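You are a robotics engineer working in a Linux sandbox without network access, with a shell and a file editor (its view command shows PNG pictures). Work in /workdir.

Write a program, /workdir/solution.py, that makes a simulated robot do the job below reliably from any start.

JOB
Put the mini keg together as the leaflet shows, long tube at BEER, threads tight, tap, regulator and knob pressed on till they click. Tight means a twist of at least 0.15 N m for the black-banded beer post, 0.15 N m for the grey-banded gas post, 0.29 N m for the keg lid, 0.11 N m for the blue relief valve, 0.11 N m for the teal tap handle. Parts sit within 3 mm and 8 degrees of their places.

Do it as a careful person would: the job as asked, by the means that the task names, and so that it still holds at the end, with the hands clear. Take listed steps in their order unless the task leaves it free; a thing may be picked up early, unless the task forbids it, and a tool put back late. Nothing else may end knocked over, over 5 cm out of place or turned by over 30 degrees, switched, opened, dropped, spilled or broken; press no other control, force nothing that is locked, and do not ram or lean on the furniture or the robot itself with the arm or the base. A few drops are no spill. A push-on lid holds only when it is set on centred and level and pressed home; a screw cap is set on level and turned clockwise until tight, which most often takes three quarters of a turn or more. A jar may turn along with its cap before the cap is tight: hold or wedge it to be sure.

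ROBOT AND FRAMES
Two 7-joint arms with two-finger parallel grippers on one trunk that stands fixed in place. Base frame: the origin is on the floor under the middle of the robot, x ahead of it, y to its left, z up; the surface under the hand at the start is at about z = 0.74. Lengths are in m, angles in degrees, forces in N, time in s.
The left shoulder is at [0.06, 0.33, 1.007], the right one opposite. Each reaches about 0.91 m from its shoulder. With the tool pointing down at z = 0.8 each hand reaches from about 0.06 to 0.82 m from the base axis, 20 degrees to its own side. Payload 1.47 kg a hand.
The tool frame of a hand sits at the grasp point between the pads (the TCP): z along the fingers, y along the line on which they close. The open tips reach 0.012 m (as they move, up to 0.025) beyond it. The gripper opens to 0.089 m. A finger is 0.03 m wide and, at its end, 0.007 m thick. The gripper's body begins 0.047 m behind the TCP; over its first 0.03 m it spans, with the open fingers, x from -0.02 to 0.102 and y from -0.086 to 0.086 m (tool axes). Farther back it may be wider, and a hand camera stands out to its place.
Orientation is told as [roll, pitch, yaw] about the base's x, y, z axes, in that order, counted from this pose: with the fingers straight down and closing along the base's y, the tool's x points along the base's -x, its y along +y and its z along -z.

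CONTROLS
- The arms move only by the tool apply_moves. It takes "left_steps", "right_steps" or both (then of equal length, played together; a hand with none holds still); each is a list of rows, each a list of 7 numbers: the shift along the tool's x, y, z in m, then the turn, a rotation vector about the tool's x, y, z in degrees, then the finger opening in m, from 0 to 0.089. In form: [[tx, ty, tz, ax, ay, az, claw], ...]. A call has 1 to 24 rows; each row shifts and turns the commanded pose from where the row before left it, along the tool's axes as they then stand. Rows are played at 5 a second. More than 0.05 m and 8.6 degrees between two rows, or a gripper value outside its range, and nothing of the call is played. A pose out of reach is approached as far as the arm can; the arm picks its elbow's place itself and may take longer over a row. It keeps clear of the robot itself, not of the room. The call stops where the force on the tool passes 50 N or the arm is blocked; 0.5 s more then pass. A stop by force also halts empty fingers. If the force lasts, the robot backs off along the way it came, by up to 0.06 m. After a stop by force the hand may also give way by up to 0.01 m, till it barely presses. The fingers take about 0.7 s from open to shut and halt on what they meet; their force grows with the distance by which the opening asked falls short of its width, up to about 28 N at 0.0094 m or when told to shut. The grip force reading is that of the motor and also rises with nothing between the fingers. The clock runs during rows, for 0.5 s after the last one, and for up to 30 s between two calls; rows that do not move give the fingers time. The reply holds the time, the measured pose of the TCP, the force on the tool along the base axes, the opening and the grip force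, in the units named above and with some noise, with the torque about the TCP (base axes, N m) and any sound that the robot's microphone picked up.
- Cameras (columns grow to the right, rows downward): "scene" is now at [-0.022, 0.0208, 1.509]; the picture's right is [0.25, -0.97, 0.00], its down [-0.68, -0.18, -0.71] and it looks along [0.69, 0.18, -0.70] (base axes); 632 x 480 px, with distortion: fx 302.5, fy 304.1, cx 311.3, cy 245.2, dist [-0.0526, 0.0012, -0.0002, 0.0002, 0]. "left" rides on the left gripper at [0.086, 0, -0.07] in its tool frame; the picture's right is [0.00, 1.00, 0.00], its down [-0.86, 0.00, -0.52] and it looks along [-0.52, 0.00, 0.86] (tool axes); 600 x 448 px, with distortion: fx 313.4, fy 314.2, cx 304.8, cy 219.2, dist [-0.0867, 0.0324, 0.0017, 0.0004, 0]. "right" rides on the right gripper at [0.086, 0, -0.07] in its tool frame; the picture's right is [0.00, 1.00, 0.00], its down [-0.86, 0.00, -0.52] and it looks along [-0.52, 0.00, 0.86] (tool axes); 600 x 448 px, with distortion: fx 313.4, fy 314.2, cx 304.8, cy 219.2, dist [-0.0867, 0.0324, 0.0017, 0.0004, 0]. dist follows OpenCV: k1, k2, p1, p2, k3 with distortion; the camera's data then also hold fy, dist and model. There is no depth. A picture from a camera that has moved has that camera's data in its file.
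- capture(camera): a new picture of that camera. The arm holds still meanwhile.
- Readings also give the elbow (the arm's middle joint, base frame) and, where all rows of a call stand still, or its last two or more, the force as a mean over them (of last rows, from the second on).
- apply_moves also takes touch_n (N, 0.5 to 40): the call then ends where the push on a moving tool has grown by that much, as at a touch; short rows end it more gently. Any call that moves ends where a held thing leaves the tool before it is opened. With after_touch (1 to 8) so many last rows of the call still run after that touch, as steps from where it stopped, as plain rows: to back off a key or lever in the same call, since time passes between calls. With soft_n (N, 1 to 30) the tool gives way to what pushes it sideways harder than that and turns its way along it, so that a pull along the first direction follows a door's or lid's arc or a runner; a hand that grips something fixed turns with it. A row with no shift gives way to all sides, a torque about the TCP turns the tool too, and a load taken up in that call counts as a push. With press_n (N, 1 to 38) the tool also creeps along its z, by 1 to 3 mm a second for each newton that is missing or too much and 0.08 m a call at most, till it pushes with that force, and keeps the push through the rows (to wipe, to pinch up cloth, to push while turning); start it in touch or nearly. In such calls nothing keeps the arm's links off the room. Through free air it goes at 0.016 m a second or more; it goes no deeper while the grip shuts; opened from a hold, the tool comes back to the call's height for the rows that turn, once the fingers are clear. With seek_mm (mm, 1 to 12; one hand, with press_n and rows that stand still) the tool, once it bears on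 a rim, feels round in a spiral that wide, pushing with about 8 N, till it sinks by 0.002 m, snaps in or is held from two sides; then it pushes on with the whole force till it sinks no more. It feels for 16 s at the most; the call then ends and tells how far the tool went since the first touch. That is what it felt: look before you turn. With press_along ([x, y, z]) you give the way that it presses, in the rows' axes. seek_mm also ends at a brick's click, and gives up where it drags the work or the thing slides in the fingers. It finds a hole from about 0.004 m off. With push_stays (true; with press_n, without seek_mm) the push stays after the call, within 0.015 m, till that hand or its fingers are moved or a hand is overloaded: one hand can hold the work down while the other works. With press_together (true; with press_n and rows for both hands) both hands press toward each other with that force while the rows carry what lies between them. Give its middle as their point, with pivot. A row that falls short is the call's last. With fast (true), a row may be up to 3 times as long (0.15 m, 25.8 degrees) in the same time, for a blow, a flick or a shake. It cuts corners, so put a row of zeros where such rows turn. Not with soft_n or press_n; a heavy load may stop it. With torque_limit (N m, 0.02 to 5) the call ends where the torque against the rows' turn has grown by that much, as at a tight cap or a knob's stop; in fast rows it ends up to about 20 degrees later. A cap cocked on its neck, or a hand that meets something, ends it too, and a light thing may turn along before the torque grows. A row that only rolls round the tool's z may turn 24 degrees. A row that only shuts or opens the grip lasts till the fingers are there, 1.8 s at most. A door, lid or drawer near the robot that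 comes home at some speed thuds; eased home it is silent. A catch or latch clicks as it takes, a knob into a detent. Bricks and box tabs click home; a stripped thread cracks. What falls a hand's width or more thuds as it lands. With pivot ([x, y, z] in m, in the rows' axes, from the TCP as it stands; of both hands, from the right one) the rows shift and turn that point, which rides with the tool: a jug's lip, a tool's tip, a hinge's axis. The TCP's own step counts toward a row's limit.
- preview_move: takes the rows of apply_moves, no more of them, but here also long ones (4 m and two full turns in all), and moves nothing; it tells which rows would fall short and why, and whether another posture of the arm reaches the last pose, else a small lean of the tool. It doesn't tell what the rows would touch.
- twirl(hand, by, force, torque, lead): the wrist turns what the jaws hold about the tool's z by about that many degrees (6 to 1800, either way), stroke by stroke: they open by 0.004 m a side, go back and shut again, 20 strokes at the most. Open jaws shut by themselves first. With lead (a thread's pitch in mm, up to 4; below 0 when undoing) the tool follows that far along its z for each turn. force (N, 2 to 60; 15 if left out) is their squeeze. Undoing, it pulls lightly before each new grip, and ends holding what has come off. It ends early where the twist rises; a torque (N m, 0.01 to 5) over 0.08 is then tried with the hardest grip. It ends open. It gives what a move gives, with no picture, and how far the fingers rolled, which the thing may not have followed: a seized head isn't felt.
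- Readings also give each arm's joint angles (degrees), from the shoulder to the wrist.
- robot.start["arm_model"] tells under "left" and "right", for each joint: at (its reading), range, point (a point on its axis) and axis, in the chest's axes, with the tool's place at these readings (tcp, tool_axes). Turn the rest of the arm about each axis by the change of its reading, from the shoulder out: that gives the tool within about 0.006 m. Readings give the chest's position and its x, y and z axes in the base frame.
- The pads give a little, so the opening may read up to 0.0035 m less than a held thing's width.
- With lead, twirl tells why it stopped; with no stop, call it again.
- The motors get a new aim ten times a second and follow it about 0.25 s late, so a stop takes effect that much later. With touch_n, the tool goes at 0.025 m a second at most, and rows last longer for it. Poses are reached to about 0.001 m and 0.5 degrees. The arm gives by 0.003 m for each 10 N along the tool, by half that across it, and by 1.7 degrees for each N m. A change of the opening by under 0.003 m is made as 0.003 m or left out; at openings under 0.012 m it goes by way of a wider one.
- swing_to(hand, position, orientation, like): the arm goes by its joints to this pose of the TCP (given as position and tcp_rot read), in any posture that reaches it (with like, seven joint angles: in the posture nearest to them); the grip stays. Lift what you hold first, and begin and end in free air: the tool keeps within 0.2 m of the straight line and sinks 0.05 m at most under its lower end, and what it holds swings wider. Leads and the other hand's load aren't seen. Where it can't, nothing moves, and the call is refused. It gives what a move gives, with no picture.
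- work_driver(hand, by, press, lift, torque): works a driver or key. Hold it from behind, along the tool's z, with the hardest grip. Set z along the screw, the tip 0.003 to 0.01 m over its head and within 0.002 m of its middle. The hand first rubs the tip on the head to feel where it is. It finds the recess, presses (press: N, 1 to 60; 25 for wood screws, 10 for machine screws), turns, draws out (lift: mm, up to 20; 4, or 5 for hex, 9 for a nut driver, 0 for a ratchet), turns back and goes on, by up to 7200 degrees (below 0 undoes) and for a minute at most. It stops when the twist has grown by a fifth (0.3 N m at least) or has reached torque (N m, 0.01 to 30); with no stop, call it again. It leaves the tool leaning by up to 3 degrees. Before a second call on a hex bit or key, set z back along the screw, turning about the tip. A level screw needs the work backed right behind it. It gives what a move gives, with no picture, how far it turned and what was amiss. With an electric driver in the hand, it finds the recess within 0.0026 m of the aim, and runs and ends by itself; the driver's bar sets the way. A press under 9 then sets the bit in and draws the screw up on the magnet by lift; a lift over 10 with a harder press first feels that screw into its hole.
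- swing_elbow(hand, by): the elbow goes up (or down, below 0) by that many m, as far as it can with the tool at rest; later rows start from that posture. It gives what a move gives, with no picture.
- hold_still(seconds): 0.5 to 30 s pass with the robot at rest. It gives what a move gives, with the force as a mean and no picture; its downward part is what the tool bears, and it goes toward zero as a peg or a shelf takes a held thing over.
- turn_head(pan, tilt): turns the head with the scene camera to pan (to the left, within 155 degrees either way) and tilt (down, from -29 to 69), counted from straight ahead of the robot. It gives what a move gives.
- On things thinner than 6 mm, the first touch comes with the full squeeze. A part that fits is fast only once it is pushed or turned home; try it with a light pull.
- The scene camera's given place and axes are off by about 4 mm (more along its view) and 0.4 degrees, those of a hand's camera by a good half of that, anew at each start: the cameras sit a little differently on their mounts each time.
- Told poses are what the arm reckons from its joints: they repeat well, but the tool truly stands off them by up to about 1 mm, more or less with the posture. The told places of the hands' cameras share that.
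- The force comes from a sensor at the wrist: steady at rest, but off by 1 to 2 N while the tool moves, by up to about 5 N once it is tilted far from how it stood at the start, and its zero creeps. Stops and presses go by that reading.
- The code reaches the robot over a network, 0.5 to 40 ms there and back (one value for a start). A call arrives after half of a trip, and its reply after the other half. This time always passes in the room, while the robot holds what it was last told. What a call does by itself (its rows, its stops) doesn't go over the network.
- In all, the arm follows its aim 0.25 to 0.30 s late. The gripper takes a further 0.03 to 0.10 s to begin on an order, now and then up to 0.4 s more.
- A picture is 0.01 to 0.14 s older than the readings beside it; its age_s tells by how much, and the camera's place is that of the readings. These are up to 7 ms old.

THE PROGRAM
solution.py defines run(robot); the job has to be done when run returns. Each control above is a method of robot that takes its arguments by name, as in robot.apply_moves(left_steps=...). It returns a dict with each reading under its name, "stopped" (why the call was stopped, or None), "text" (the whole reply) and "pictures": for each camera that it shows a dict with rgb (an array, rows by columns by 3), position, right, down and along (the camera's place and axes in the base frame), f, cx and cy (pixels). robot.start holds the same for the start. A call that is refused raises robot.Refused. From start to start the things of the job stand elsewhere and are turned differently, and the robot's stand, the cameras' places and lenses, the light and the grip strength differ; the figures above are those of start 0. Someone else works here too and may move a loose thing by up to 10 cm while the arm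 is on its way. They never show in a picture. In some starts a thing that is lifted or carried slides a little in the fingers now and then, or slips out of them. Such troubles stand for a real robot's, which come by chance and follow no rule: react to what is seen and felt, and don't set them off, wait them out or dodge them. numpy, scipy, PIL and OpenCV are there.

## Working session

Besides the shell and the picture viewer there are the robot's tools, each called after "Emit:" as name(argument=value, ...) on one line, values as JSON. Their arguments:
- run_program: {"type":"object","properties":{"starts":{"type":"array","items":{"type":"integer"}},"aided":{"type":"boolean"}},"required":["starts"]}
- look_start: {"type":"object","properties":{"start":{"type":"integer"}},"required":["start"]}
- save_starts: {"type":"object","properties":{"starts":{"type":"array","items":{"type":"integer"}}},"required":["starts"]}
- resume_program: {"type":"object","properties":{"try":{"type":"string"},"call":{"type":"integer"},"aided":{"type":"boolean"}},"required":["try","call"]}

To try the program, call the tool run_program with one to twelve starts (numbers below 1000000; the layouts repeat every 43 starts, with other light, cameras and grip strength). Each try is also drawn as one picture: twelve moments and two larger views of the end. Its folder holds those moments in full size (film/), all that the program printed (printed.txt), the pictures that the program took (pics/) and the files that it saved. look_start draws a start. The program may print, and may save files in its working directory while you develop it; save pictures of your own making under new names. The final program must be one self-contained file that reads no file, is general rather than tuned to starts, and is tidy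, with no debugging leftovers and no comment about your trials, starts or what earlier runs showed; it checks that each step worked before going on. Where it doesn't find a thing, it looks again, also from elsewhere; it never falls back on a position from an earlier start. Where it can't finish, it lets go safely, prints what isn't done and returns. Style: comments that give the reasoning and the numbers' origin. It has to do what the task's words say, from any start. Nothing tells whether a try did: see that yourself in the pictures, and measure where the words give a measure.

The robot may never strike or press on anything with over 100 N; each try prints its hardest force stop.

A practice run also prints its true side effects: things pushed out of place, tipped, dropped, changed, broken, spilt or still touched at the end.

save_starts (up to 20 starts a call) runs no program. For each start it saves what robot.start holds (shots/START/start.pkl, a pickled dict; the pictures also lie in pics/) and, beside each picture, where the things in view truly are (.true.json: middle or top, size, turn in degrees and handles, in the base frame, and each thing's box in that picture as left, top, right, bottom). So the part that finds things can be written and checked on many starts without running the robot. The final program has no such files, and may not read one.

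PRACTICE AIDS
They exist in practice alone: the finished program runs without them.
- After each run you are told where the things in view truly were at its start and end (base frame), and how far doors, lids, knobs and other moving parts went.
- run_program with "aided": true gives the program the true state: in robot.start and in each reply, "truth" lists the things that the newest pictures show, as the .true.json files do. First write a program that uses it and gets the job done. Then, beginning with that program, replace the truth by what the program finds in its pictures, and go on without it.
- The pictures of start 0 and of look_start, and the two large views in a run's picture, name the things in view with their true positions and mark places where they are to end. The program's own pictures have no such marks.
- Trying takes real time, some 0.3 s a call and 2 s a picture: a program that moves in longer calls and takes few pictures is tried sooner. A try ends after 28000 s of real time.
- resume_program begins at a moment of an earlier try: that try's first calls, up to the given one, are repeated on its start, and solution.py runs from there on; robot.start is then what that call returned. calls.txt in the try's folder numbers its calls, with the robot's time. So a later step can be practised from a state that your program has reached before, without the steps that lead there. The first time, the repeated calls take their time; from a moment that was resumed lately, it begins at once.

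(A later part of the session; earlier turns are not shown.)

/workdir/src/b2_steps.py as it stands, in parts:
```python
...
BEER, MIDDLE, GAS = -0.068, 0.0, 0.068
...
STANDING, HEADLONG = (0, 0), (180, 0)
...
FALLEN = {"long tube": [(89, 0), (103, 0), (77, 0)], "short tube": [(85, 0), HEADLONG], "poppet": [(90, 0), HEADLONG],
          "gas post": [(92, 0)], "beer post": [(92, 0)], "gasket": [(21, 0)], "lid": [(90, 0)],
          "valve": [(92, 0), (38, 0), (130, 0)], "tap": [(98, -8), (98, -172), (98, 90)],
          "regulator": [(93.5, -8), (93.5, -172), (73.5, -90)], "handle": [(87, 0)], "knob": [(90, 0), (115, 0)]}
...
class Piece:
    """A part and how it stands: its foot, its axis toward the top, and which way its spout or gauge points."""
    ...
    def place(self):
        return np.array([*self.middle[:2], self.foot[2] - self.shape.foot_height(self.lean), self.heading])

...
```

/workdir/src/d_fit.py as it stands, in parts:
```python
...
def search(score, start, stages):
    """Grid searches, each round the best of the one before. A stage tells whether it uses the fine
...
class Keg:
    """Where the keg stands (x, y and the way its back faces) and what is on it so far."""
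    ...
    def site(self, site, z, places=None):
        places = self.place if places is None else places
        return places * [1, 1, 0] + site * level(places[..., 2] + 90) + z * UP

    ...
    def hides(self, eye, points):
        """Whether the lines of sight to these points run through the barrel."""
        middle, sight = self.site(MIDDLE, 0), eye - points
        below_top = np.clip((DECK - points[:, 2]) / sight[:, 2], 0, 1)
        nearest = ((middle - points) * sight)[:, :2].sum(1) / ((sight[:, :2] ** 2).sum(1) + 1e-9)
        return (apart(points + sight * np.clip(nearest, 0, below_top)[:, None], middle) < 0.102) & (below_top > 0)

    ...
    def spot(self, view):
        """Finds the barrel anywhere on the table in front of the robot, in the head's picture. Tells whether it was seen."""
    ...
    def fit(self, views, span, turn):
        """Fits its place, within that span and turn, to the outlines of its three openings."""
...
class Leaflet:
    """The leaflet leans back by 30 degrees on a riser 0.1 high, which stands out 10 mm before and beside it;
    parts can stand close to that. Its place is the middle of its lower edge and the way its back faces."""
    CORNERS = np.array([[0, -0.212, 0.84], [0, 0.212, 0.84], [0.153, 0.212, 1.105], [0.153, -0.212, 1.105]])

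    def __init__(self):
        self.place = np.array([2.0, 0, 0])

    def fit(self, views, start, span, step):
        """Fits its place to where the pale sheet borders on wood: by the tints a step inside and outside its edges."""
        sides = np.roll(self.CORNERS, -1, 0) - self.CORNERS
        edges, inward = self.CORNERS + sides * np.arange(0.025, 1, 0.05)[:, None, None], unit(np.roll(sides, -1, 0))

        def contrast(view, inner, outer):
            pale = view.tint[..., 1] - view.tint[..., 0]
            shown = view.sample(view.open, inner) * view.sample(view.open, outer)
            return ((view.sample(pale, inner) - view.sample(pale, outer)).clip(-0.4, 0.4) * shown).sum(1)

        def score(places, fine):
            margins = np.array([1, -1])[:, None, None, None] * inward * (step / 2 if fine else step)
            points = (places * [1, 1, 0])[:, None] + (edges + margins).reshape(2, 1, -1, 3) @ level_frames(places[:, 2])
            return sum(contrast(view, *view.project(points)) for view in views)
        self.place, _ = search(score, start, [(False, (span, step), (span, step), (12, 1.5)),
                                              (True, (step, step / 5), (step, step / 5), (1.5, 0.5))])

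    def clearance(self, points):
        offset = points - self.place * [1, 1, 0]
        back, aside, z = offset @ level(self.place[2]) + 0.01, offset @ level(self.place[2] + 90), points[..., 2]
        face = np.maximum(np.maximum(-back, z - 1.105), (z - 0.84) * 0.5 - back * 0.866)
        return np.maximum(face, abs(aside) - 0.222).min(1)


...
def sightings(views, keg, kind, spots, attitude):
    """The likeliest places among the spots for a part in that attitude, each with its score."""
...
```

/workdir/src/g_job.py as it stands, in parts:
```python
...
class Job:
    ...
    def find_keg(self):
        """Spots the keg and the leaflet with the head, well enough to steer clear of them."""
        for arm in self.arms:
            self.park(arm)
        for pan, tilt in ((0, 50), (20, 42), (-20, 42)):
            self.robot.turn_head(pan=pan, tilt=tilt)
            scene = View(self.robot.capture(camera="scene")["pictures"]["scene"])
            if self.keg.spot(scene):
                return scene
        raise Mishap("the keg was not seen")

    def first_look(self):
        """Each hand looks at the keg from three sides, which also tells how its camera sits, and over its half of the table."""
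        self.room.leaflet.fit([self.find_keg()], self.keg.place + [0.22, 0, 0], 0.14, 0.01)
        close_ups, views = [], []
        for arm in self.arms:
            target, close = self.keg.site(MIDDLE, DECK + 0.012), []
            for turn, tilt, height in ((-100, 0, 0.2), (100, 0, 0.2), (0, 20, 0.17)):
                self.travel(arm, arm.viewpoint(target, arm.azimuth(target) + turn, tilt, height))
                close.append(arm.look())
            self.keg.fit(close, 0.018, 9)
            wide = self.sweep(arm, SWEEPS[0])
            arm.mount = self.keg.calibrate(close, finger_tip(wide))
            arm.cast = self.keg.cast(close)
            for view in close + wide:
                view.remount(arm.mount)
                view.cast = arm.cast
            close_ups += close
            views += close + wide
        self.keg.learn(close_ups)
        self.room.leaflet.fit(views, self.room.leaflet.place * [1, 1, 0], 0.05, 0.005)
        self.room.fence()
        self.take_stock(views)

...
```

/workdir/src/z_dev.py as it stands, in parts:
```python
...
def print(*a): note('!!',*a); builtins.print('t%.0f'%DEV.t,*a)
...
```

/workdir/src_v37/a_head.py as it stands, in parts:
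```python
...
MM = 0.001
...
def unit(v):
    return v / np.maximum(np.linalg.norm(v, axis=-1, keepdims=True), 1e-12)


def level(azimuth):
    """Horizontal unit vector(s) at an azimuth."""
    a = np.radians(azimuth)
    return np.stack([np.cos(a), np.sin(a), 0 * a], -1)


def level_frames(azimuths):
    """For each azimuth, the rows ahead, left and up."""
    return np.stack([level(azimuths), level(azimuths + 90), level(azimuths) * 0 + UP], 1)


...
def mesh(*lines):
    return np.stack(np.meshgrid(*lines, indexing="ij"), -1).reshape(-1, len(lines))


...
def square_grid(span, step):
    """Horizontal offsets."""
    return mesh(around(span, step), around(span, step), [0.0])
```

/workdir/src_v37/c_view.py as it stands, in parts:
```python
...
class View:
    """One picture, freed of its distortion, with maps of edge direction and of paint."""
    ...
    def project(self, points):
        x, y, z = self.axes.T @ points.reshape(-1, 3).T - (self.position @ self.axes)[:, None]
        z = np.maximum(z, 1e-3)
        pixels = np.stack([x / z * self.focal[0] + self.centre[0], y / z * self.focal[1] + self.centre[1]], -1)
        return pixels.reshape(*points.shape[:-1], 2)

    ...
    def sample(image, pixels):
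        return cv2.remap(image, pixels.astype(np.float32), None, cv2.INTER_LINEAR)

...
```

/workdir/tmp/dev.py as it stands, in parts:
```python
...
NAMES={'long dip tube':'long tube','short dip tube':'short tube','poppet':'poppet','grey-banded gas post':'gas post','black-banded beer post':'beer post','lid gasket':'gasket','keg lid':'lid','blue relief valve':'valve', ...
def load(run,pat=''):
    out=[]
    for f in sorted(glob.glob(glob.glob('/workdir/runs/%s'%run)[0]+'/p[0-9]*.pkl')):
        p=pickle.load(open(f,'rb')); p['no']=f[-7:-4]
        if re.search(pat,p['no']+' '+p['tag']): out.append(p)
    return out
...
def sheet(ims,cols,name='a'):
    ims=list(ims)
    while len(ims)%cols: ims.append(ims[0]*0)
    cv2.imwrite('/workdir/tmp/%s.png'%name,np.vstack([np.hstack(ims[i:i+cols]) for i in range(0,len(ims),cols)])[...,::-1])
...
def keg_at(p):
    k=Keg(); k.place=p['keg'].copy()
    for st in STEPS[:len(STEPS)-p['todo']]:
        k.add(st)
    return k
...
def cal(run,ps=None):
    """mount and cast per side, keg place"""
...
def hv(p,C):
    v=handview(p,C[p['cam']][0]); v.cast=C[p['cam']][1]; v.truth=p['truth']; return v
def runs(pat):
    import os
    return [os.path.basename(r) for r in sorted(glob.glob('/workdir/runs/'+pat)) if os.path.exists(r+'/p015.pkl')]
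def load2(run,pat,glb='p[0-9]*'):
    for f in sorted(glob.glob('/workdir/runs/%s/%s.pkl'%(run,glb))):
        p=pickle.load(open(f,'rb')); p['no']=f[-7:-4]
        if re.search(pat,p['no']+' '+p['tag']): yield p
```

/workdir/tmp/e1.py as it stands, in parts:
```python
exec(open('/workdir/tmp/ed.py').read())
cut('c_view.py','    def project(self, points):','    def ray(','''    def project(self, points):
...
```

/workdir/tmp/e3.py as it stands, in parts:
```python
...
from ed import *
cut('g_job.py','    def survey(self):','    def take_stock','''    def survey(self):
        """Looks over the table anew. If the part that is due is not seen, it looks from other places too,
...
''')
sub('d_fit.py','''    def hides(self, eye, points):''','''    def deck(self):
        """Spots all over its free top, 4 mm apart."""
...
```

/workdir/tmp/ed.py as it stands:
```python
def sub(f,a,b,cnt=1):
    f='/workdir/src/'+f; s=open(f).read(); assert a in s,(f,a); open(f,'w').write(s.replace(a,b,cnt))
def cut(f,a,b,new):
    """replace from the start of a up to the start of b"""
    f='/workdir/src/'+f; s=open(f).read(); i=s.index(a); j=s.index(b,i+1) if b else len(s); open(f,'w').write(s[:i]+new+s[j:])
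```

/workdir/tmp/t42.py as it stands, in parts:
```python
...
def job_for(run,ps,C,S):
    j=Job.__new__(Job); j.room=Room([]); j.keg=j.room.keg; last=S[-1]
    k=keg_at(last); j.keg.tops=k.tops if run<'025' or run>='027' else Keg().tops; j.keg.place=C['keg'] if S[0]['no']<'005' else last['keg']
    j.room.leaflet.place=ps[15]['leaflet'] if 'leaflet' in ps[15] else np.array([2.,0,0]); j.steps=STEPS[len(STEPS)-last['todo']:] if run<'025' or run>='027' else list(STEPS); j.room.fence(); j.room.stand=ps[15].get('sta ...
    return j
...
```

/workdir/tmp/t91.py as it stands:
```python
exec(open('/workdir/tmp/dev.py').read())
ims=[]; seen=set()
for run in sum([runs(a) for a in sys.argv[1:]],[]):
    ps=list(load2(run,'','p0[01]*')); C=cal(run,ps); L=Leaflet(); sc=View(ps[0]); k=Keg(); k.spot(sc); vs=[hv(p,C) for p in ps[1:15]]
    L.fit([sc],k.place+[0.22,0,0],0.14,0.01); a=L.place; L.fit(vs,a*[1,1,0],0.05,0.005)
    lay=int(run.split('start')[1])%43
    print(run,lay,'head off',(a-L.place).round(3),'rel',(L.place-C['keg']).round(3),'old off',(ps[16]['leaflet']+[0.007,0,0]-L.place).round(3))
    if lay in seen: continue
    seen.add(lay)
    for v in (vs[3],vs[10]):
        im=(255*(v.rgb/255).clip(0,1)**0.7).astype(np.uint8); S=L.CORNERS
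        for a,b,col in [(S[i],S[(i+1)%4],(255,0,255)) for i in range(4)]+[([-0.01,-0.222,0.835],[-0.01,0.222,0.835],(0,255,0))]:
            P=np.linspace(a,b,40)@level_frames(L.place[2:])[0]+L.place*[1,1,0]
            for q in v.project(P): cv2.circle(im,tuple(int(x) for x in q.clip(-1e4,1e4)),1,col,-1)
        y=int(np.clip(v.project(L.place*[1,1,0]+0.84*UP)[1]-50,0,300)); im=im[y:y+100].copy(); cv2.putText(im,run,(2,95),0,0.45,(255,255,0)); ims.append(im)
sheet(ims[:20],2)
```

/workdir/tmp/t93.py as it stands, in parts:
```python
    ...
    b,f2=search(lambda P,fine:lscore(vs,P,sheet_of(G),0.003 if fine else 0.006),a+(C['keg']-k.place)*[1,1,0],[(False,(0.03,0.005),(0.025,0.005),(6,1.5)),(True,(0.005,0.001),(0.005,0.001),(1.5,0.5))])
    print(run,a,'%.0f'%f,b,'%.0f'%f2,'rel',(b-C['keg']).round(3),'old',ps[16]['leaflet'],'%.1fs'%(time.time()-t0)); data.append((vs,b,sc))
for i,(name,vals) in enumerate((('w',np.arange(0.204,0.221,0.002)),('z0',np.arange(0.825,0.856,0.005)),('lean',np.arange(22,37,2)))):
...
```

View /workdir/tmp/a.png

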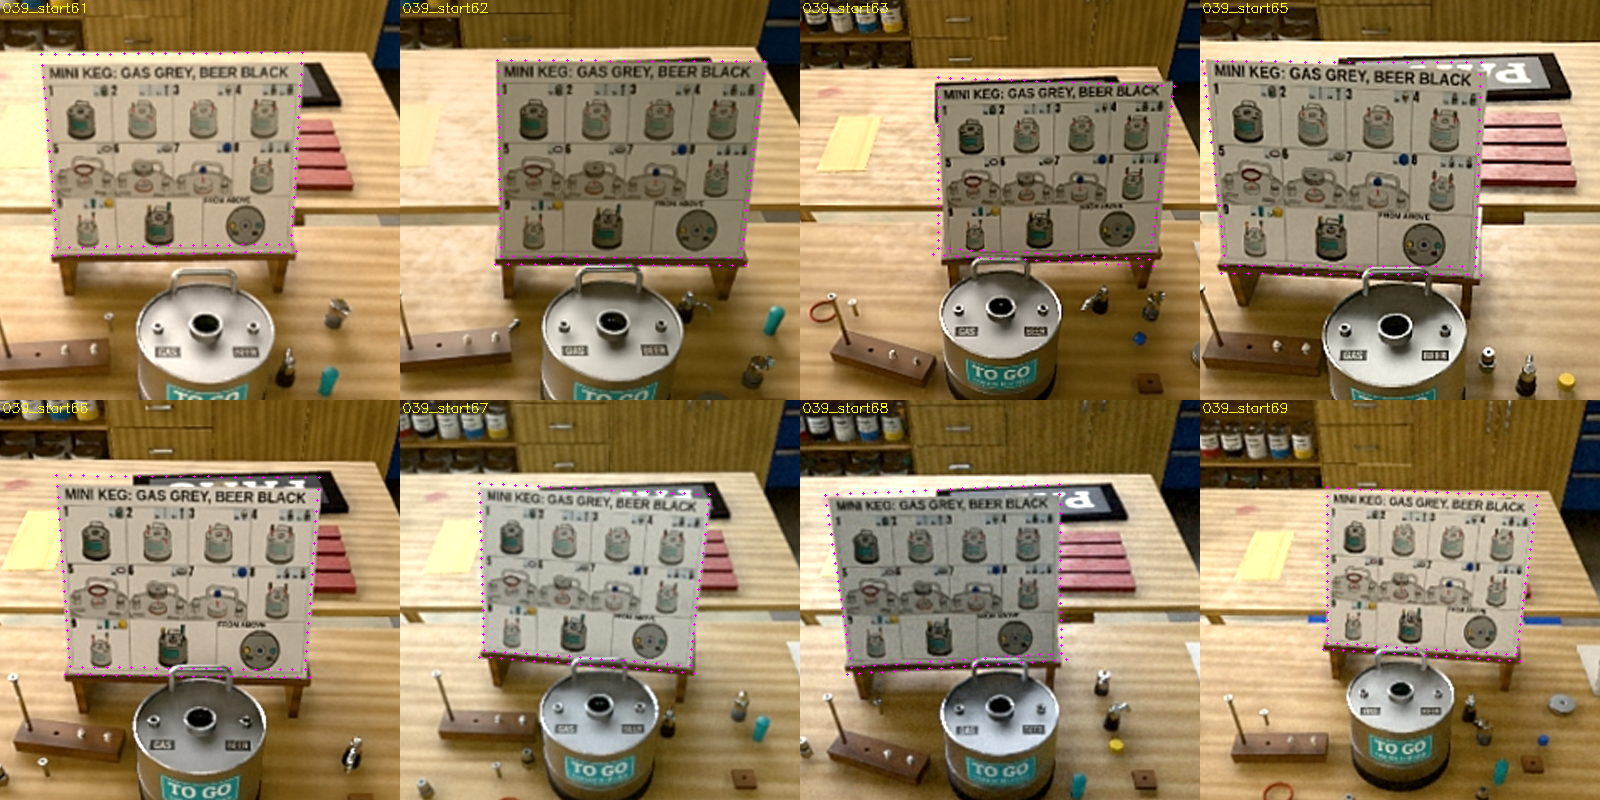

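```bash
cd /workdir && python3 - <<'E'
exec(open('tmp/ed.py').read())
cut('d_fit.py','    def fit(self, views, start, span, step):','    def clearance(self, points):\n        offset = points - self.place','''    def fit(self, views, near):
        """Finds it about there, by where its pale sheet borders on wood: by the tints just inside and outside its edges."""
        sides = np.roll(self.CORNERS, -1, 0) - self.CORNERS
        edges = self.CORNERS + sides * np.arange(0.025, 1, 0.05)[:, None, None]
        inward = np.array([1, -1])[:, None, None, None] * unit(np.roll(sides, -1, 0))

        def contrast(view, inner, outer):
            pale = view.tint[..., 1] - view.tint[..., 0]
            shown = view.sample(view.open, inner) * view.sample(view.open, outer)
            return ((view.sample(pale, inner) - view.sample(pale, outer)).clip(-0.4, 0.4) * shown).sum(1)

        def score(places, fine):
            points = (edges + inward * (0.0025 if fine else 0.006)).reshape(2, 1, -1, 3)
            points = (places * [1, 1, 0])[:, None] + points @ level_frames(places[:, 2])
            return sum(contrast(view, *view.project(points)) for view in views)
        self.place, _ = search(score, near, [(False, (0.08, 0.006), (0.15, 0.006), (12, 2)),
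                                             (True, (0.006, MM), (0.008, 2 * MM), (2, 0.5))])

''')
sub('g_job.py','''        self.room.leaflet.fit([self.find_keg()], self.keg.place + [0.22, 0, 0], 0.14, 0.01)
''','''        self.find_keg()
''')
sub('g_job.py','self.room.leaflet.fit(views, self.room.leaflet.place * [1, 1, 0], 0.05, 0.005)','self.room.leaflet.fit(views, self.keg.site(MIDDLE, 0) + [0.22, 0, 0])')
sub('g_job.py','''            scene = View(self.robot.capture(camera="scene")["pictures"]["scene"])
            if self.keg.spot(scene):
                return scene
''','''            if self.keg.spot(View(self.robot.capture(camera="scene")["pictures"]["scene"])):
                return
''')
sub('g_job.py','"""Spots the keg and the leaflet with the head, well enough to steer clear of them."""','"""Spots the keg with the head, well enough to bring a hand\'s camera over it."""')
s=open('tmp/t91.py').read()
s=s.replace("L.fit([sc],k.place+[0.22,0,0],0.14,0.01); a=L.place; L.fit(vs,a*[1,1,0],0.05,0.005)","t0=time.time(); L.fit(vs,C['keg']*[1,1,0]+[0.22,0,0])").replace("'head off',(a-L.place).round(3)","'%.1fs'%(time.time()-t0)").replace("ps[16]['leaflet']","ps[15]['leaflet']")
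open('tmp/t91.py','w').write(s)
E
python3 tmp/t91.py '039*' '03[45678]*' | awk '{print $2,$1,$0}' | sort -n | cut -d' ' -f1,2,5-
```

```text
0 035_start0 0.9s rel [ 0.242 -0.028  0.888] old off [ 0.005  0.009 -0.5  ]
1 036_start44 0.9s rel [ 0.247 -0.016 -0.65 ] old off [0.007 0.007 0.   ]
18 039_start61 1.1s rel [0.242 0.044 0.696] old off [0.021 0.005 0.75 ]
19 035_start19 0.9s rel [ 0.225 -0.04  -0.937] old off [ 0.005 -0.001 -0.5  ]
19 039_start62 1.0s rel [ 0.225 -0.04  -1.169] old off [ 0.005 -0.002  0.   ]
20 034_start20 0.8s rel [ 0.211 -0.102  2.189] old off [ 0.002  0.028 -1.5  ]
20 039_start63 0.9s rel [ 0.211 -0.102  1.671] old off [ 0.007  0.009 -5.5  ]
22 034_start22 0.9s rel [ 0.198  0.09  -4.388] old off [ 0.004 -0.008  3.   ]
22 039_start65 0.9s rel [ 0.198  0.092 -4.757] old off [0.007 0.001 5.25 ]
23 034_start23 1.0s rel [ 0.175  0.024 -1.092] old off [ 0.009 -0.012  2.25 ]
23 039_start66 0.8s rel [ 0.176  0.022 -0.968] old off [ 0.017  0.    -1.   ]
24 034_start24 0.9s rel [ 0.196  0.03  -7.15 ] old off [ 0.005 -0.003 -0.25 ]
24 039_start67 0.8s rel [ 0.196  0.028 -7.673] old off [0.005 0.003 0.25 ]
25 035_start25 0.9s rel [0.192 0.094 0.905] old off [ 0.004 -0.004  0.25 ]
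25 039_start68 0.8s rel [0.192 0.092 1.449] old off [ 0.005 -0.002  1.25 ]
26 039_start69 0.9s rel [ 0.212 -0.044 -5.395] old off [ 0.006 -0.002 -0.25 ]
27 035_start27 1.1s rel [ 0.237  0.046 -0.934] old off [ 0.007 -0.003 -0.5  ]
28 035_start28 0.9s rel [ 0.232 -0.002  1.531] old off [ 0.005 -0.009  0.25 ]
29 035_start29 0.9s rel [0.239 0.006 2.022] old off [ 0.005  0.007 -0.25 ]
30 035_start30 1.0s rel [ 0.21  -0.086  1.453] old off [0.004 0.001 0.25 ]
31 035_start31 1.0s rel [0.217 0.016 3.155] old off [ 0.006 -0.003 -0.25 ]Traceback (most recent call last):
  File "/workdir/tmp/t91.py", line 7, in <module>
    print(run,lay,'%.1fs'%(time.time()-t0),'rel',(L.place-C['keg']).round(3),'old off',(ps[15]['leaflet']+[0.007,0,0]-L.place).round(3))
                                                                                        ~~^^^^
IndexError: list index out of range
```

View /workdir/tmp/a.png

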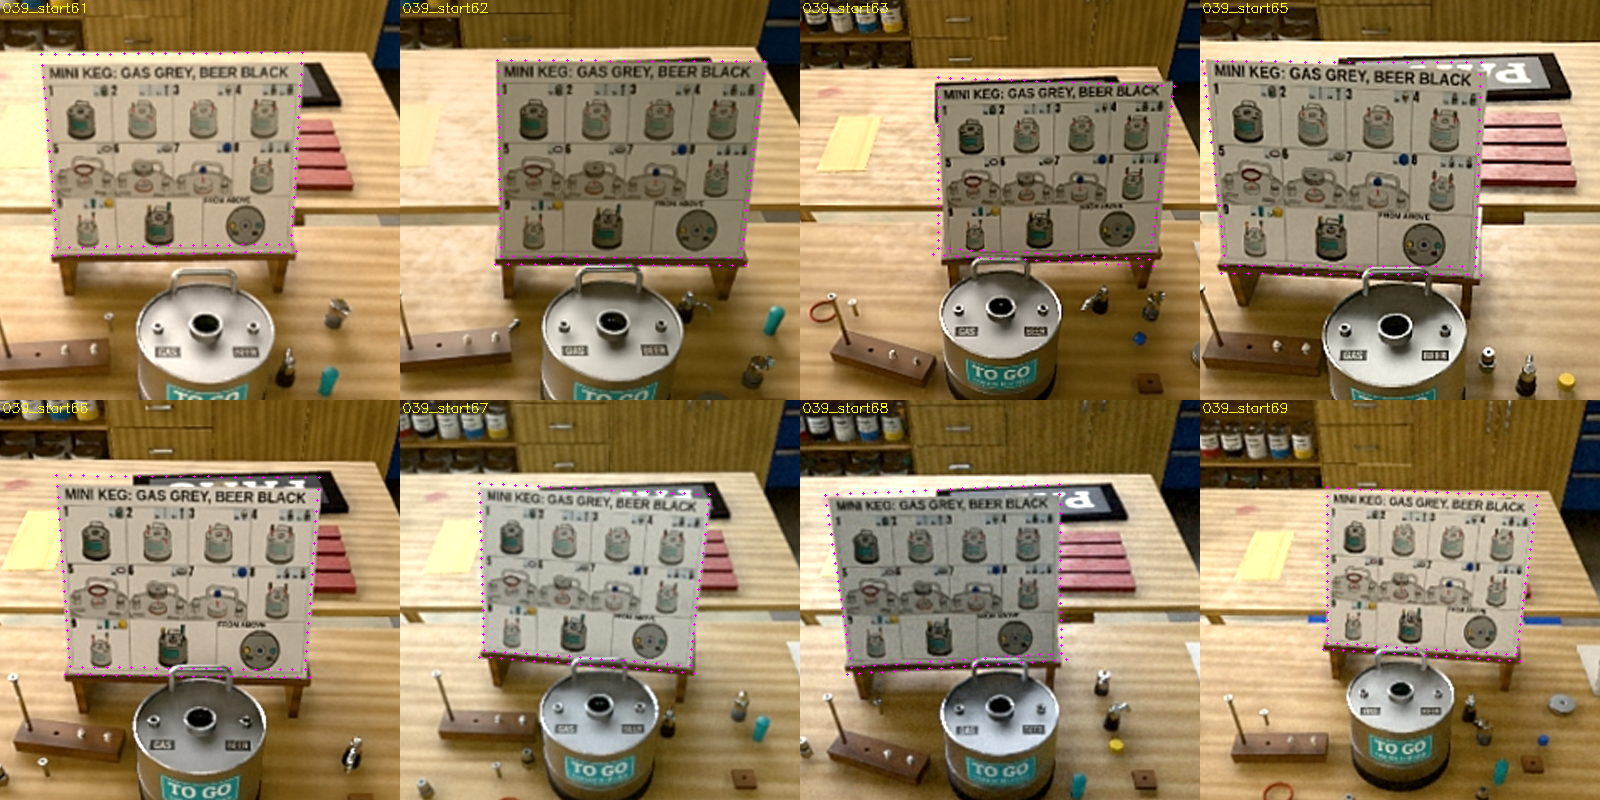

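```bash
cd /workdir && sed -i "s/ps\[15\]\['leaflet'\]/ps[-1]['leaflet']/" tmp/t91.py && python3 tmp/t91.py '039*' '03[78]*' | awk '{print $2,$1,$0}' | sort -n | cut -d' ' -f1,2,5- | head -16
```

```text
1 037_start44 0.9s rel [ 0.246 -0.02  -0.172] old off [ 0.008  0.013 -0.5  ]
2 037_start45 1.1s rel [ 0.198  0.044 -7.245] old off [ 0.004  0.006 -0.5  ]
3 037_start46 1.0s rel [0.236 0.024 0.741] old off [0.006 0.001 0.   ]
4 037_start47 1.0s rel [ 0.225 -0.08   4.564] old off [0.005 0.006 0.   ]
5 037_start48 1.0s rel [ 0.219 -0.066  3.041] old off [0.004 0.001 0.25 ]
6 037_start49 0.9s rel [ 0.235  0.004 -0.41 ] old off [ 0.009 -0.007  3.5  ]
7 038_start50 0.8s rel [ 0.234  0.018 -1.644] old off [0.005 0.002 0.   ]
8 038_start51 0.9s rel [ 0.233 -0.022  1.431] old off [ 0.006  0.006 -0.25 ]
9 038_start52 1.1s rel [ 0.217 -0.098  5.358] old off [ 0.001  0.041 -0.25 ]
11 038_start54 1.0s rel [0.207 0.008 8.181] old off [ 0.006 -0.007  0.   ]
12 038_start55 1.0s rel [ 0.229  0.01  -0.521] old off [0.005 0.007 0.25 ]
13 037_start56 1.0s rel [0.217 0.056 1.044] old off [ 0.007 -0.001  0.   ]
14 038_start57 0.9s rel [ 0.216  0.028 -1.981] old off [0.004 0.001 0.25 ]
15 038_start58 0.9s rel [ 0.225  0.056 -1.575] old off [ 0.006 -0.     0.   ]
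16 038_start59 1.0s rel [ 0.21  -0.122  1.122] old off [ 0.003  0.047 -0.25 ]
18 039_start61 0.9s rel [0.242 0.044 0.696] old off [0.021 0.005 0.75 ]
```

View /workdir/tmp/a.png

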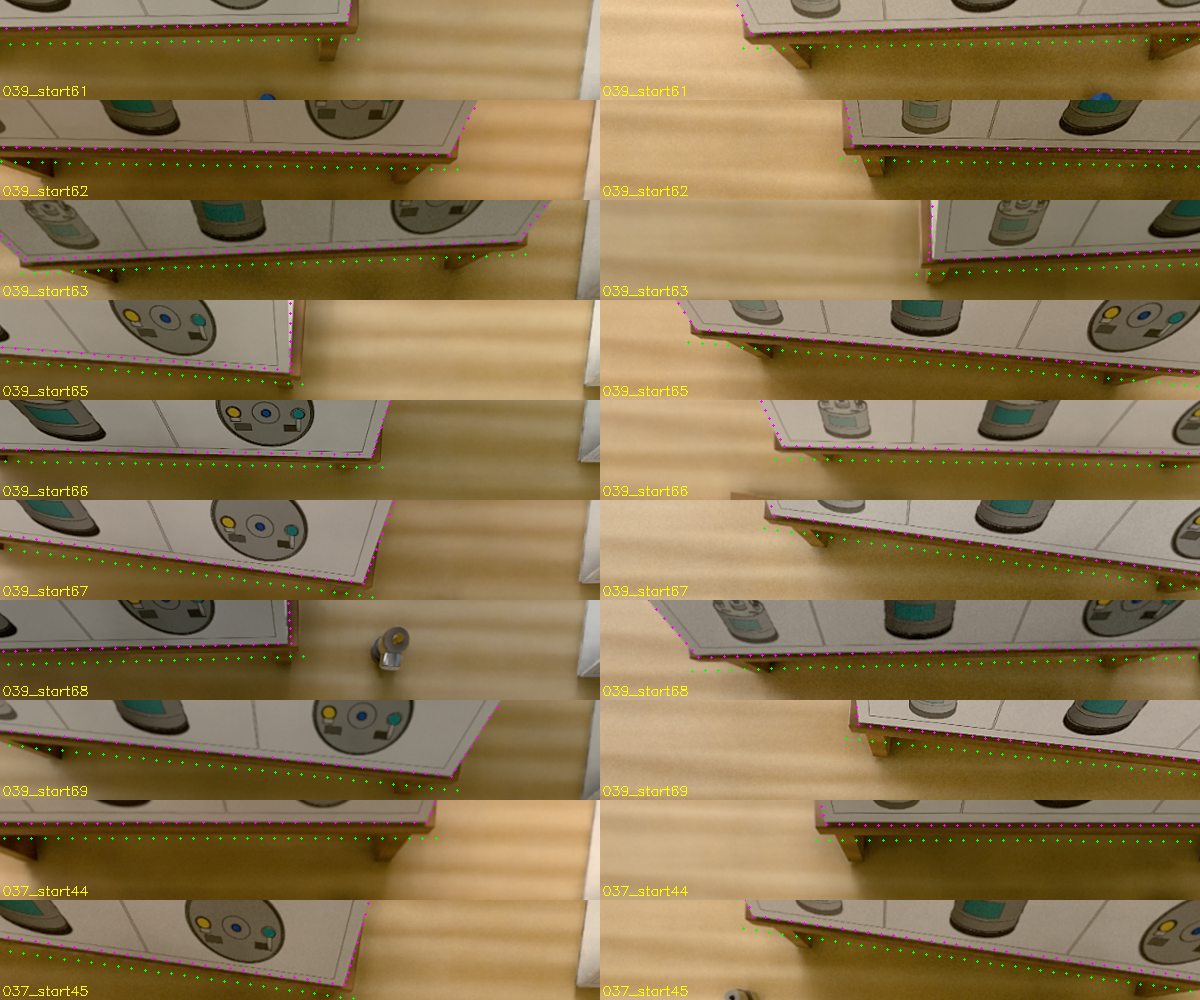

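```bash
cd /workdir && python3 - <<'E'
exec(open('tmp/ed.py').read())
sub('d_fit.py','which stands out 10 mm before and beside it;\n    parts can stand close to that.','which stands out 5 mm before it and 10 beside it;\n    parts can stand close to that.')
sub('d_fit.py','offset @ level(self.place[2]) + 0.01,','offset @ level(self.place[2]) + 0.005,')
E
awk '/DROP valve/{f=1} /FAILED valve/{f=0} f' runs/039_start69/log.txt | grep -v "sweep\| fly \|swing_elbow\|keg \[" | sed "s/, ('tap.*//" | cut -c1-170 | head -60; echo; grep -B7 "lid: the arm fell short" runs/039_start65/log.txt | cut -c1-220
```

```text
!! DROP valve [ 0.63 -0.02  1.01]
!! valve: dropped
#378 t715.2 r let_go n1  0.6344 -0.0239 1.0064 h60.0 t-0.0 F0.2,-0.3,0.5  g37.7/0 q3=2 q7=-31  heard: thud
#379 t716.5 r rise n3  0.6349 -0.0238 1.0460 h60.0 t-0.0 F-0.1,-0.3,0.5  g37.7/0 q3=2 q7=-32 
#381   pic 075 view_keg valve
      CHECK valve None 0
!! LYING valve [0.602, -0.156, 0.75] 180 MISSED
== plan valve right cost 3.8 tilt 5 width 21 pick [ 0.6003 -0.1562  0.7737 22.5     5.    ] place [ 0.6489  0.0003  0.9557 75.      5.    ]
#401   pic 084 approach valve
      confirm err [-8.8 -1.1  2.2] nose None moved 2.0
!! BAD CONFIRM valve
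== plan valve right cost 12.9 tilt 0 width 0 pick [  0.6015  -0.1567   0.7662 273.       0.    ] place [  0.478   -0.1199   0.7662 450.       0.    ]
#403   pic 085 approach valve
      confirm lying [-0.3 -0.3  0.5] heading -180 lean 180 -136.0 180
== plan valve right cost 31.1 tilt 0 width 0 pick [  0.6017  -0.1563   0.7662 -90.       0.    ] place [ 0.4798 -0.1199  0.7662 90.      0.    ]
#405   pic 086 approach valve
      confirm lying [-0.1  0.1  0.5] heading -180 lean 180 -136.0 180
#406 t763.4 r descend n11 touch_=5.0 0.6019 -0.1560 0.7664 h-90.2 t-0.1 F0.1,-0.1,0.2  g30.7/0 q3=-21 q7=96 
#407 t764.4 r grasp n1  0.6019 -0.1560 0.7664 h-90.2 t-0.1 F0.1,0.0,0.4  g20.9/23 q3=-21 q7=96 
#408 t765.4 r rise n2  0.6021 -0.1562 0.8019 h-90.2 t-0.0 F0.0,-0.3,0.0  g20.9/23 q3=-23 q7=97 
#411 t775.2 r lower n7 touch_=6.0 0.4797 -0.1203 0.7725 h89.9 t-0.1 F0.1,-0.3,0.4  g20.9/23 q3=-5 q7=-66 
#412 t776.8 r lower n10 touch_=2.5 0.4802 -0.1200 0.7665 h89.9 t-0.1 F0.1,-0.1,0.7  g20.9/23 q3=-5 q7=-66 row 5: 
#413 t777.8 r release n1  0.4802 -0.1201 0.7664 h89.9 t-0.1 F-0.1,-0.2,0.4  g26.7/0 q3=-5 q7=-66 
#414 t778.9 r rise n3  0.4797 -0.1203 0.8074 h89.9 t-0.1 F0.0,-0.1,0.2  g26.7/0 q3=-5 q7=-64 
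!! LYING valve [0.48, -0.12, 0.75] 180 MISSED
== plan valve left cost 2.2 tilt 5 width 21 pick [  0.4789  -0.1197   0.7737 307.5      5.    ] place [ 0.649   0.0002  0.9557 15.      5.    ]
#433   pic 095 approach valve
      confirm err [-3.7  7.2  2.2] nose None moved 1.0
!! BAD CONFIRM valve
== plan valve right cost 6.5 tilt 38 width 21 pick [  0.4846  -0.1287   0.7667 -62.4225   0.    ] place [ 0.4799  0.1992  0.7704 97.5    38.    ]
#437   pic 096 approach valve
      confirm lying [-0.2  0.3  0.5] heading -180 lean 180 44.0 180
== plan valve right cost 8.5 tilt -120 width 21 pick [  0.4727  -0.1125   0.7675 315.      60.    ] place [  0.4916  -0.2716   0.7705 315.     -28.    ]
#439   pic 097 approach valve
      confirm lying [-0.8  0.8  0.5] heading -180 lean 180 44.0 180
#440 t828.0 r descend n10 touch_=5.0 0.4724 -0.1123 0.7674 h-45.0 t59.9 F-0.4,-2.1,0.5  g34.8/0 q3=23 q7=155 
#441 t828.9 r grasp n1  0.4724 -0.1123 0.7674 h-45.0 t59.9 F-0.4,-2.0,0.4  g20.9/23 q3=23 q7=155 
#442 t830.0 r rise n2  0.4721 -0.1133 0.8022 h-45.1 t59.9 F-0.4,-1.8,0.3  g20.9/23 q3=24 q7=151 
#444 t835.2 r lower n7 touch_=6.0 0.4912 -0.2718 0.7766 h-45.0 t-27.7 F0.0,0.1,-0.5  g20.9/23 q3=30 q7=41 
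#445 t837.0 r lower n10 touch_=2.5 0.4909 -0.2717 0.7690 h-45.0 t-27.7 F-0.2,0.2,-0.3  g20.9/23 q3=30 q7=41 row 6: 
#446 t837.9 r release n1  0.4908 -0.2717 0.7690 h-45.0 t-27.7 F-0.1,0.1,-0.2  g30.4/0 q3=30 q7=41 
#447 t838.9 r rise n2  0.4908 -0.2717 0.8043 h-45.0 t-27.6 F-0.2,0.0,-0.2  g30.4/0 q3=31 q7=41 
== plan valve right cost 8.0 tilt 57 width 21 pick [  0.4666  -0.2474   0.7708 135.0502 -35.    ] place [ 0.4798  0.2595  0.7677 90.     57.    ]
#449   pic 098 approach valve
!! valve: it is no longer where it was
#450 t845.0 r let_go n1  0.4665 -0.2471 0.8056 h134.9 t-35.0 F-0.4,-1.2,0.6  g46.4/0 q3=50 q7=-51 
#451 t846.3 r rise n3  0.4666 -0.2473 0.8455 h134.9 t-34.9 F-0.3,-1.0,0.4  g46.4/0 q3=50 q7=-64 
#453   pic 099 view_keg valve
      CHECK valve None 0
!! LYING valve [0.457, -0.243, 0.75] 180 MISSED
== plan valve right cost 2.5 tilt 0 width 21 pick [ 0.4562 -0.2422  0.7725 60.      0.    ] place [ 0.6489  0.0001  0.9545 60.      0.    ]
#475   pic 108 approach valve
      confirm err [-0.2  0.2 21. ] nose None moved 1.0
== plan valve left cost 10.1 tilt -120 width 21 pick [  0.4581  -0.2327   0.7675 262.5     60.    ] place [  0.4916   0.2684   0.7705 315.     -28.    ]
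#478   pic 109 approach valve
      confirm lying [-0.3  0.5  0.5] heading -180 lean 180 57.0 180
#479 t897.0 l descend n10 touch_=5.0 0.4580 -0.2326 0.7676 h-97.7 t60.2 F0.8,-0.2,-1.6  g34.8/0 q3=21 q7=-137 
#480 t898.2 l grasp n1  0.4580 -0.2326 0.7676 h-97.7 t60.2 F0.8,-0.1,-1.8  g20.9/23 q3=21 q7=-137 
#481 t899.2 l rise n2  0.4573 -0.2324 0.8024 h-97.7 t60.1 F0.8,-0.1,-2.3  g20.9/23 q3=21 q7=-133 
#483 t906.5 l lower n7 touch_=6.0 0.4913 0.2684 0.7775 h-44.9 t-28.0 F0.7,0.1,0.4  g20.9/22 q3=-16 q7=-27 

#475 t924.6 l seat n1 touch_=7.0 0.5551 0.0599 0.9479 h41.2 t6.9 F-0.1,-0.1,-1.2  g57.5/26 q3=-12 q7=73 
#476 t926.9 l fly n9  0.5203 0.0263 0.9836 h37.4 t6.7 F-0.3,0.0,-1.1  g57.5/25 q3=-9 q7=74 
#477   pic 114 sight lid
      sight: in hand moved [-8.6  0.  -2.6] lean 37.6 0.0 keg moved [0. 0.] site [-0.5  0. ] true-believed [ 4.1  0.2 -9.5] tilt 22
#478 t930.2 l fly n13  0.5164 0.0056 0.9650 h52.7 t44.6 F-7.5,5.3,16.0  g57.5/26 q3=-11 q7=118 
#479 t931.1 l swing_elbow n0 by=0.3 0.5164 0.0055 0.9649 h52.7 t44.6 F-7.5,5.3,15.8  g57.5/25 q3=-11 q7=118 
#480 t932.3 l fly n3  0.5169 0.0053 0.9647 h52.5 t44.9 F-12.1,9.0,29.2  g58.1/26 q3=-11 q7=118 
!! lid: the arm fell short
```

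```bash
cd /workdir && cat > tmp/t94.py <<'E'
exec(open('/workdir/tmp/dev.py').read())
ims=[]
for run in ('039_start67','039_start69'):
    ps=list(load2(run,'','p0[01]*')); C=cal(run,ps); keg=Keg(); keg.place=C['keg']
    g=mesh(np.arange(0.3,-0.26,-0.004),np.arange(0.56,-0.56,-0.004),[0.755]); pts=g+keg.site(0,0)
    for S in (ps[1:15],[p for p in ps[1:15] if p['tag'].startswith('sweep')]):
        n=np.zeros(len(pts))
        for p in S:
            v=hv(p,C); px=v.project(pts); ok=((px>8)&(px<[592,440])).all(1); o=cv2.erode(v.open,np.ones((13,13)))
            ok[ok]=o[px[ok,1].astype(int),px[ok,0].astype(int)]>0; n+=ok&~keg.hides(v.position,pts)
        im=np.array([[255,0,0],[255,160,0],[200,200,0],[0,160,0],[0,110,0]],np.uint8)[n.clip(0,4).astype(int)].reshape(140,-1,3)
        im=cv2.resize(im,None,fx=2.5,fy=2.5,interpolation=0)
        for r in runs('03*'):
            for t in pickle.load(open('/workdir/runs/%s/p001.pkl'%r,'rb'))['truth'] or []:
                kk=[u for u in pickle.load(open('/workdir/runs/%s/p001.pkl'%r,'rb'))['truth'] if u['name']=='mini keg'] if t['name'] in NAMES and len(ims)==0 else None
                if kk: d=np.array(t['centre'])-kk[0]['centre']; cv2.circle(im,(int((0.56-d[1])/0.0016),int((0.3-d[0])/0.0016)),2,(255,255,255),-1)
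        ims.append(im)
sheet(ims,2)
E
python3 tmp/t94.py; cat > tmp/t95.py <<'E'
exec(open('/workdir/tmp/dev.py').read())
for a in sys.argv[1:]:
    run,nos=a.split(':'); run=runs(run)[0]; C=cal(run,list(load2(run,'','p0[01]*')))
    for no in nos.split(','):
        p=next(load2(run,'','p'+no)); v=hv(p,C); keg=keg_at(p); kind=p['tag'].split(' ',1)[1]
        q=[Piece(*x) for x in p['loose'] if x[0]==kind][0]
        print(run,no,[t['tilt'] for t in p['truth'] if NAMES.get(t['name'])==kind],[(att[0],round(float(max([s for s,_ in sightings([v],keg,kind,q.place[:3]+square_grid(0.004,0.004),att)],default=0)),2)) for att in [STANDING,HEADLONG,*FALLEN[kind]]])
E
python3 tmp/t95.py 039_start69:084,085,086,095,096,097,108,109; grep -h "approach valve" -A1 runs/039_start6[2356]/log.txt | grep -v "^--" | paste - - | cut -c1-130
```

```text
039_start69 084 [180] [(0, 0.32), (180, 0.42), (92, 0.28), (38, 0.45), (130, 0.28)]
039_start69 085 [180] [(0, 0.42), (180, 0.49), (92, 0.37), (38, 0.41), (130, 0.36)]
039_start69 086 [180] [(0, 0.4), (180, 0.47), (92, 0.35), (38, 0.41), (130, 0.35)]
039_start69 095 [180] [(0, 0.34), (180, 0.43), (92, 0.3), (38, 0.48), (130, 0.31)]
039_start69 096 [180] [(0, 0.4), (180, 0.45), (92, 0.35), (38, 0.34), (130, 0.33)]
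039_start69 097 [180] [(0, 0.4), (180, 0.59), (92, 0.25), (38, 0.42), (130, 0.3)]
039_start69 108 [180] [(0, 0.47), (180, 0.46), (92, 0.38), (38, 0.39), (130, 0.35)]
039_start69 109 [180] [(0, 0.42), (180, 0.6), (92, 0.27), (38, 0.42), (130, 0.3)]
#488   pic 107 approach valve	      confirm err [ 1.1 -0.2  0. ] nose None moved 1.0
#515   pic 117 approach valve	      confirm lying [ 1.5 -0.2  0.4] heading 174 lean 38 3.0 37
#526   pic 118 approach valve	      confirm err [0.8 1.2 0. ] nose None moved 1.0
#406   pic 090 approach valve	      confirm err [-0.6  2.   0. ] nose None moved 1.0
#435   pic 100 approach valve	      confirm err [-0.6  2.   0. ] nose None moved 1.0
#556   pic 128 approach valve	      confirm err [0.1 1.1 0. ] nose None moved 4.0
#585   pic 138 approach valve	      confirm err [-0.7  0.9 21. ] nose None moved 4.0
#587   pic 139 approach valve	      confirm lying [-2.2  1.7  0.5] heading -180 lean 180 95.0 180
#598   pic 140 approach valve	      confirm lying [ 3.1  0.9 -0.2] heading 180 lean 92 90.0 90
#601   pic 141 approach valve	      confirm lying [-0.9  1.4 -0.2] heading -176 lean 92 90.0 90
#613   pic 142 approach valve	      confirm err [-0.4  0.6  0. ] nose None moved 1.0
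#629   pic 144 approach valve	      confirm err [ 0.9 -0.7  0.2] nose None moved 2.0
#379   pic 094 approach valve	      confirm err [-0.1 -0.1  0. ] nose None moved 2.0
#407   pic 104 approach valve	      confirm lying [-0.9  0.9  0.4] heading 67 lean 38 114.0 37
#418   pic 105 approach valve	      confirm err [ 0.2 -0.7  0. ] nose None moved 1.0
#434   pic 107 approach valve	      confirm err [-0.5 -0.6  0.5] nose None moved 0.0
```

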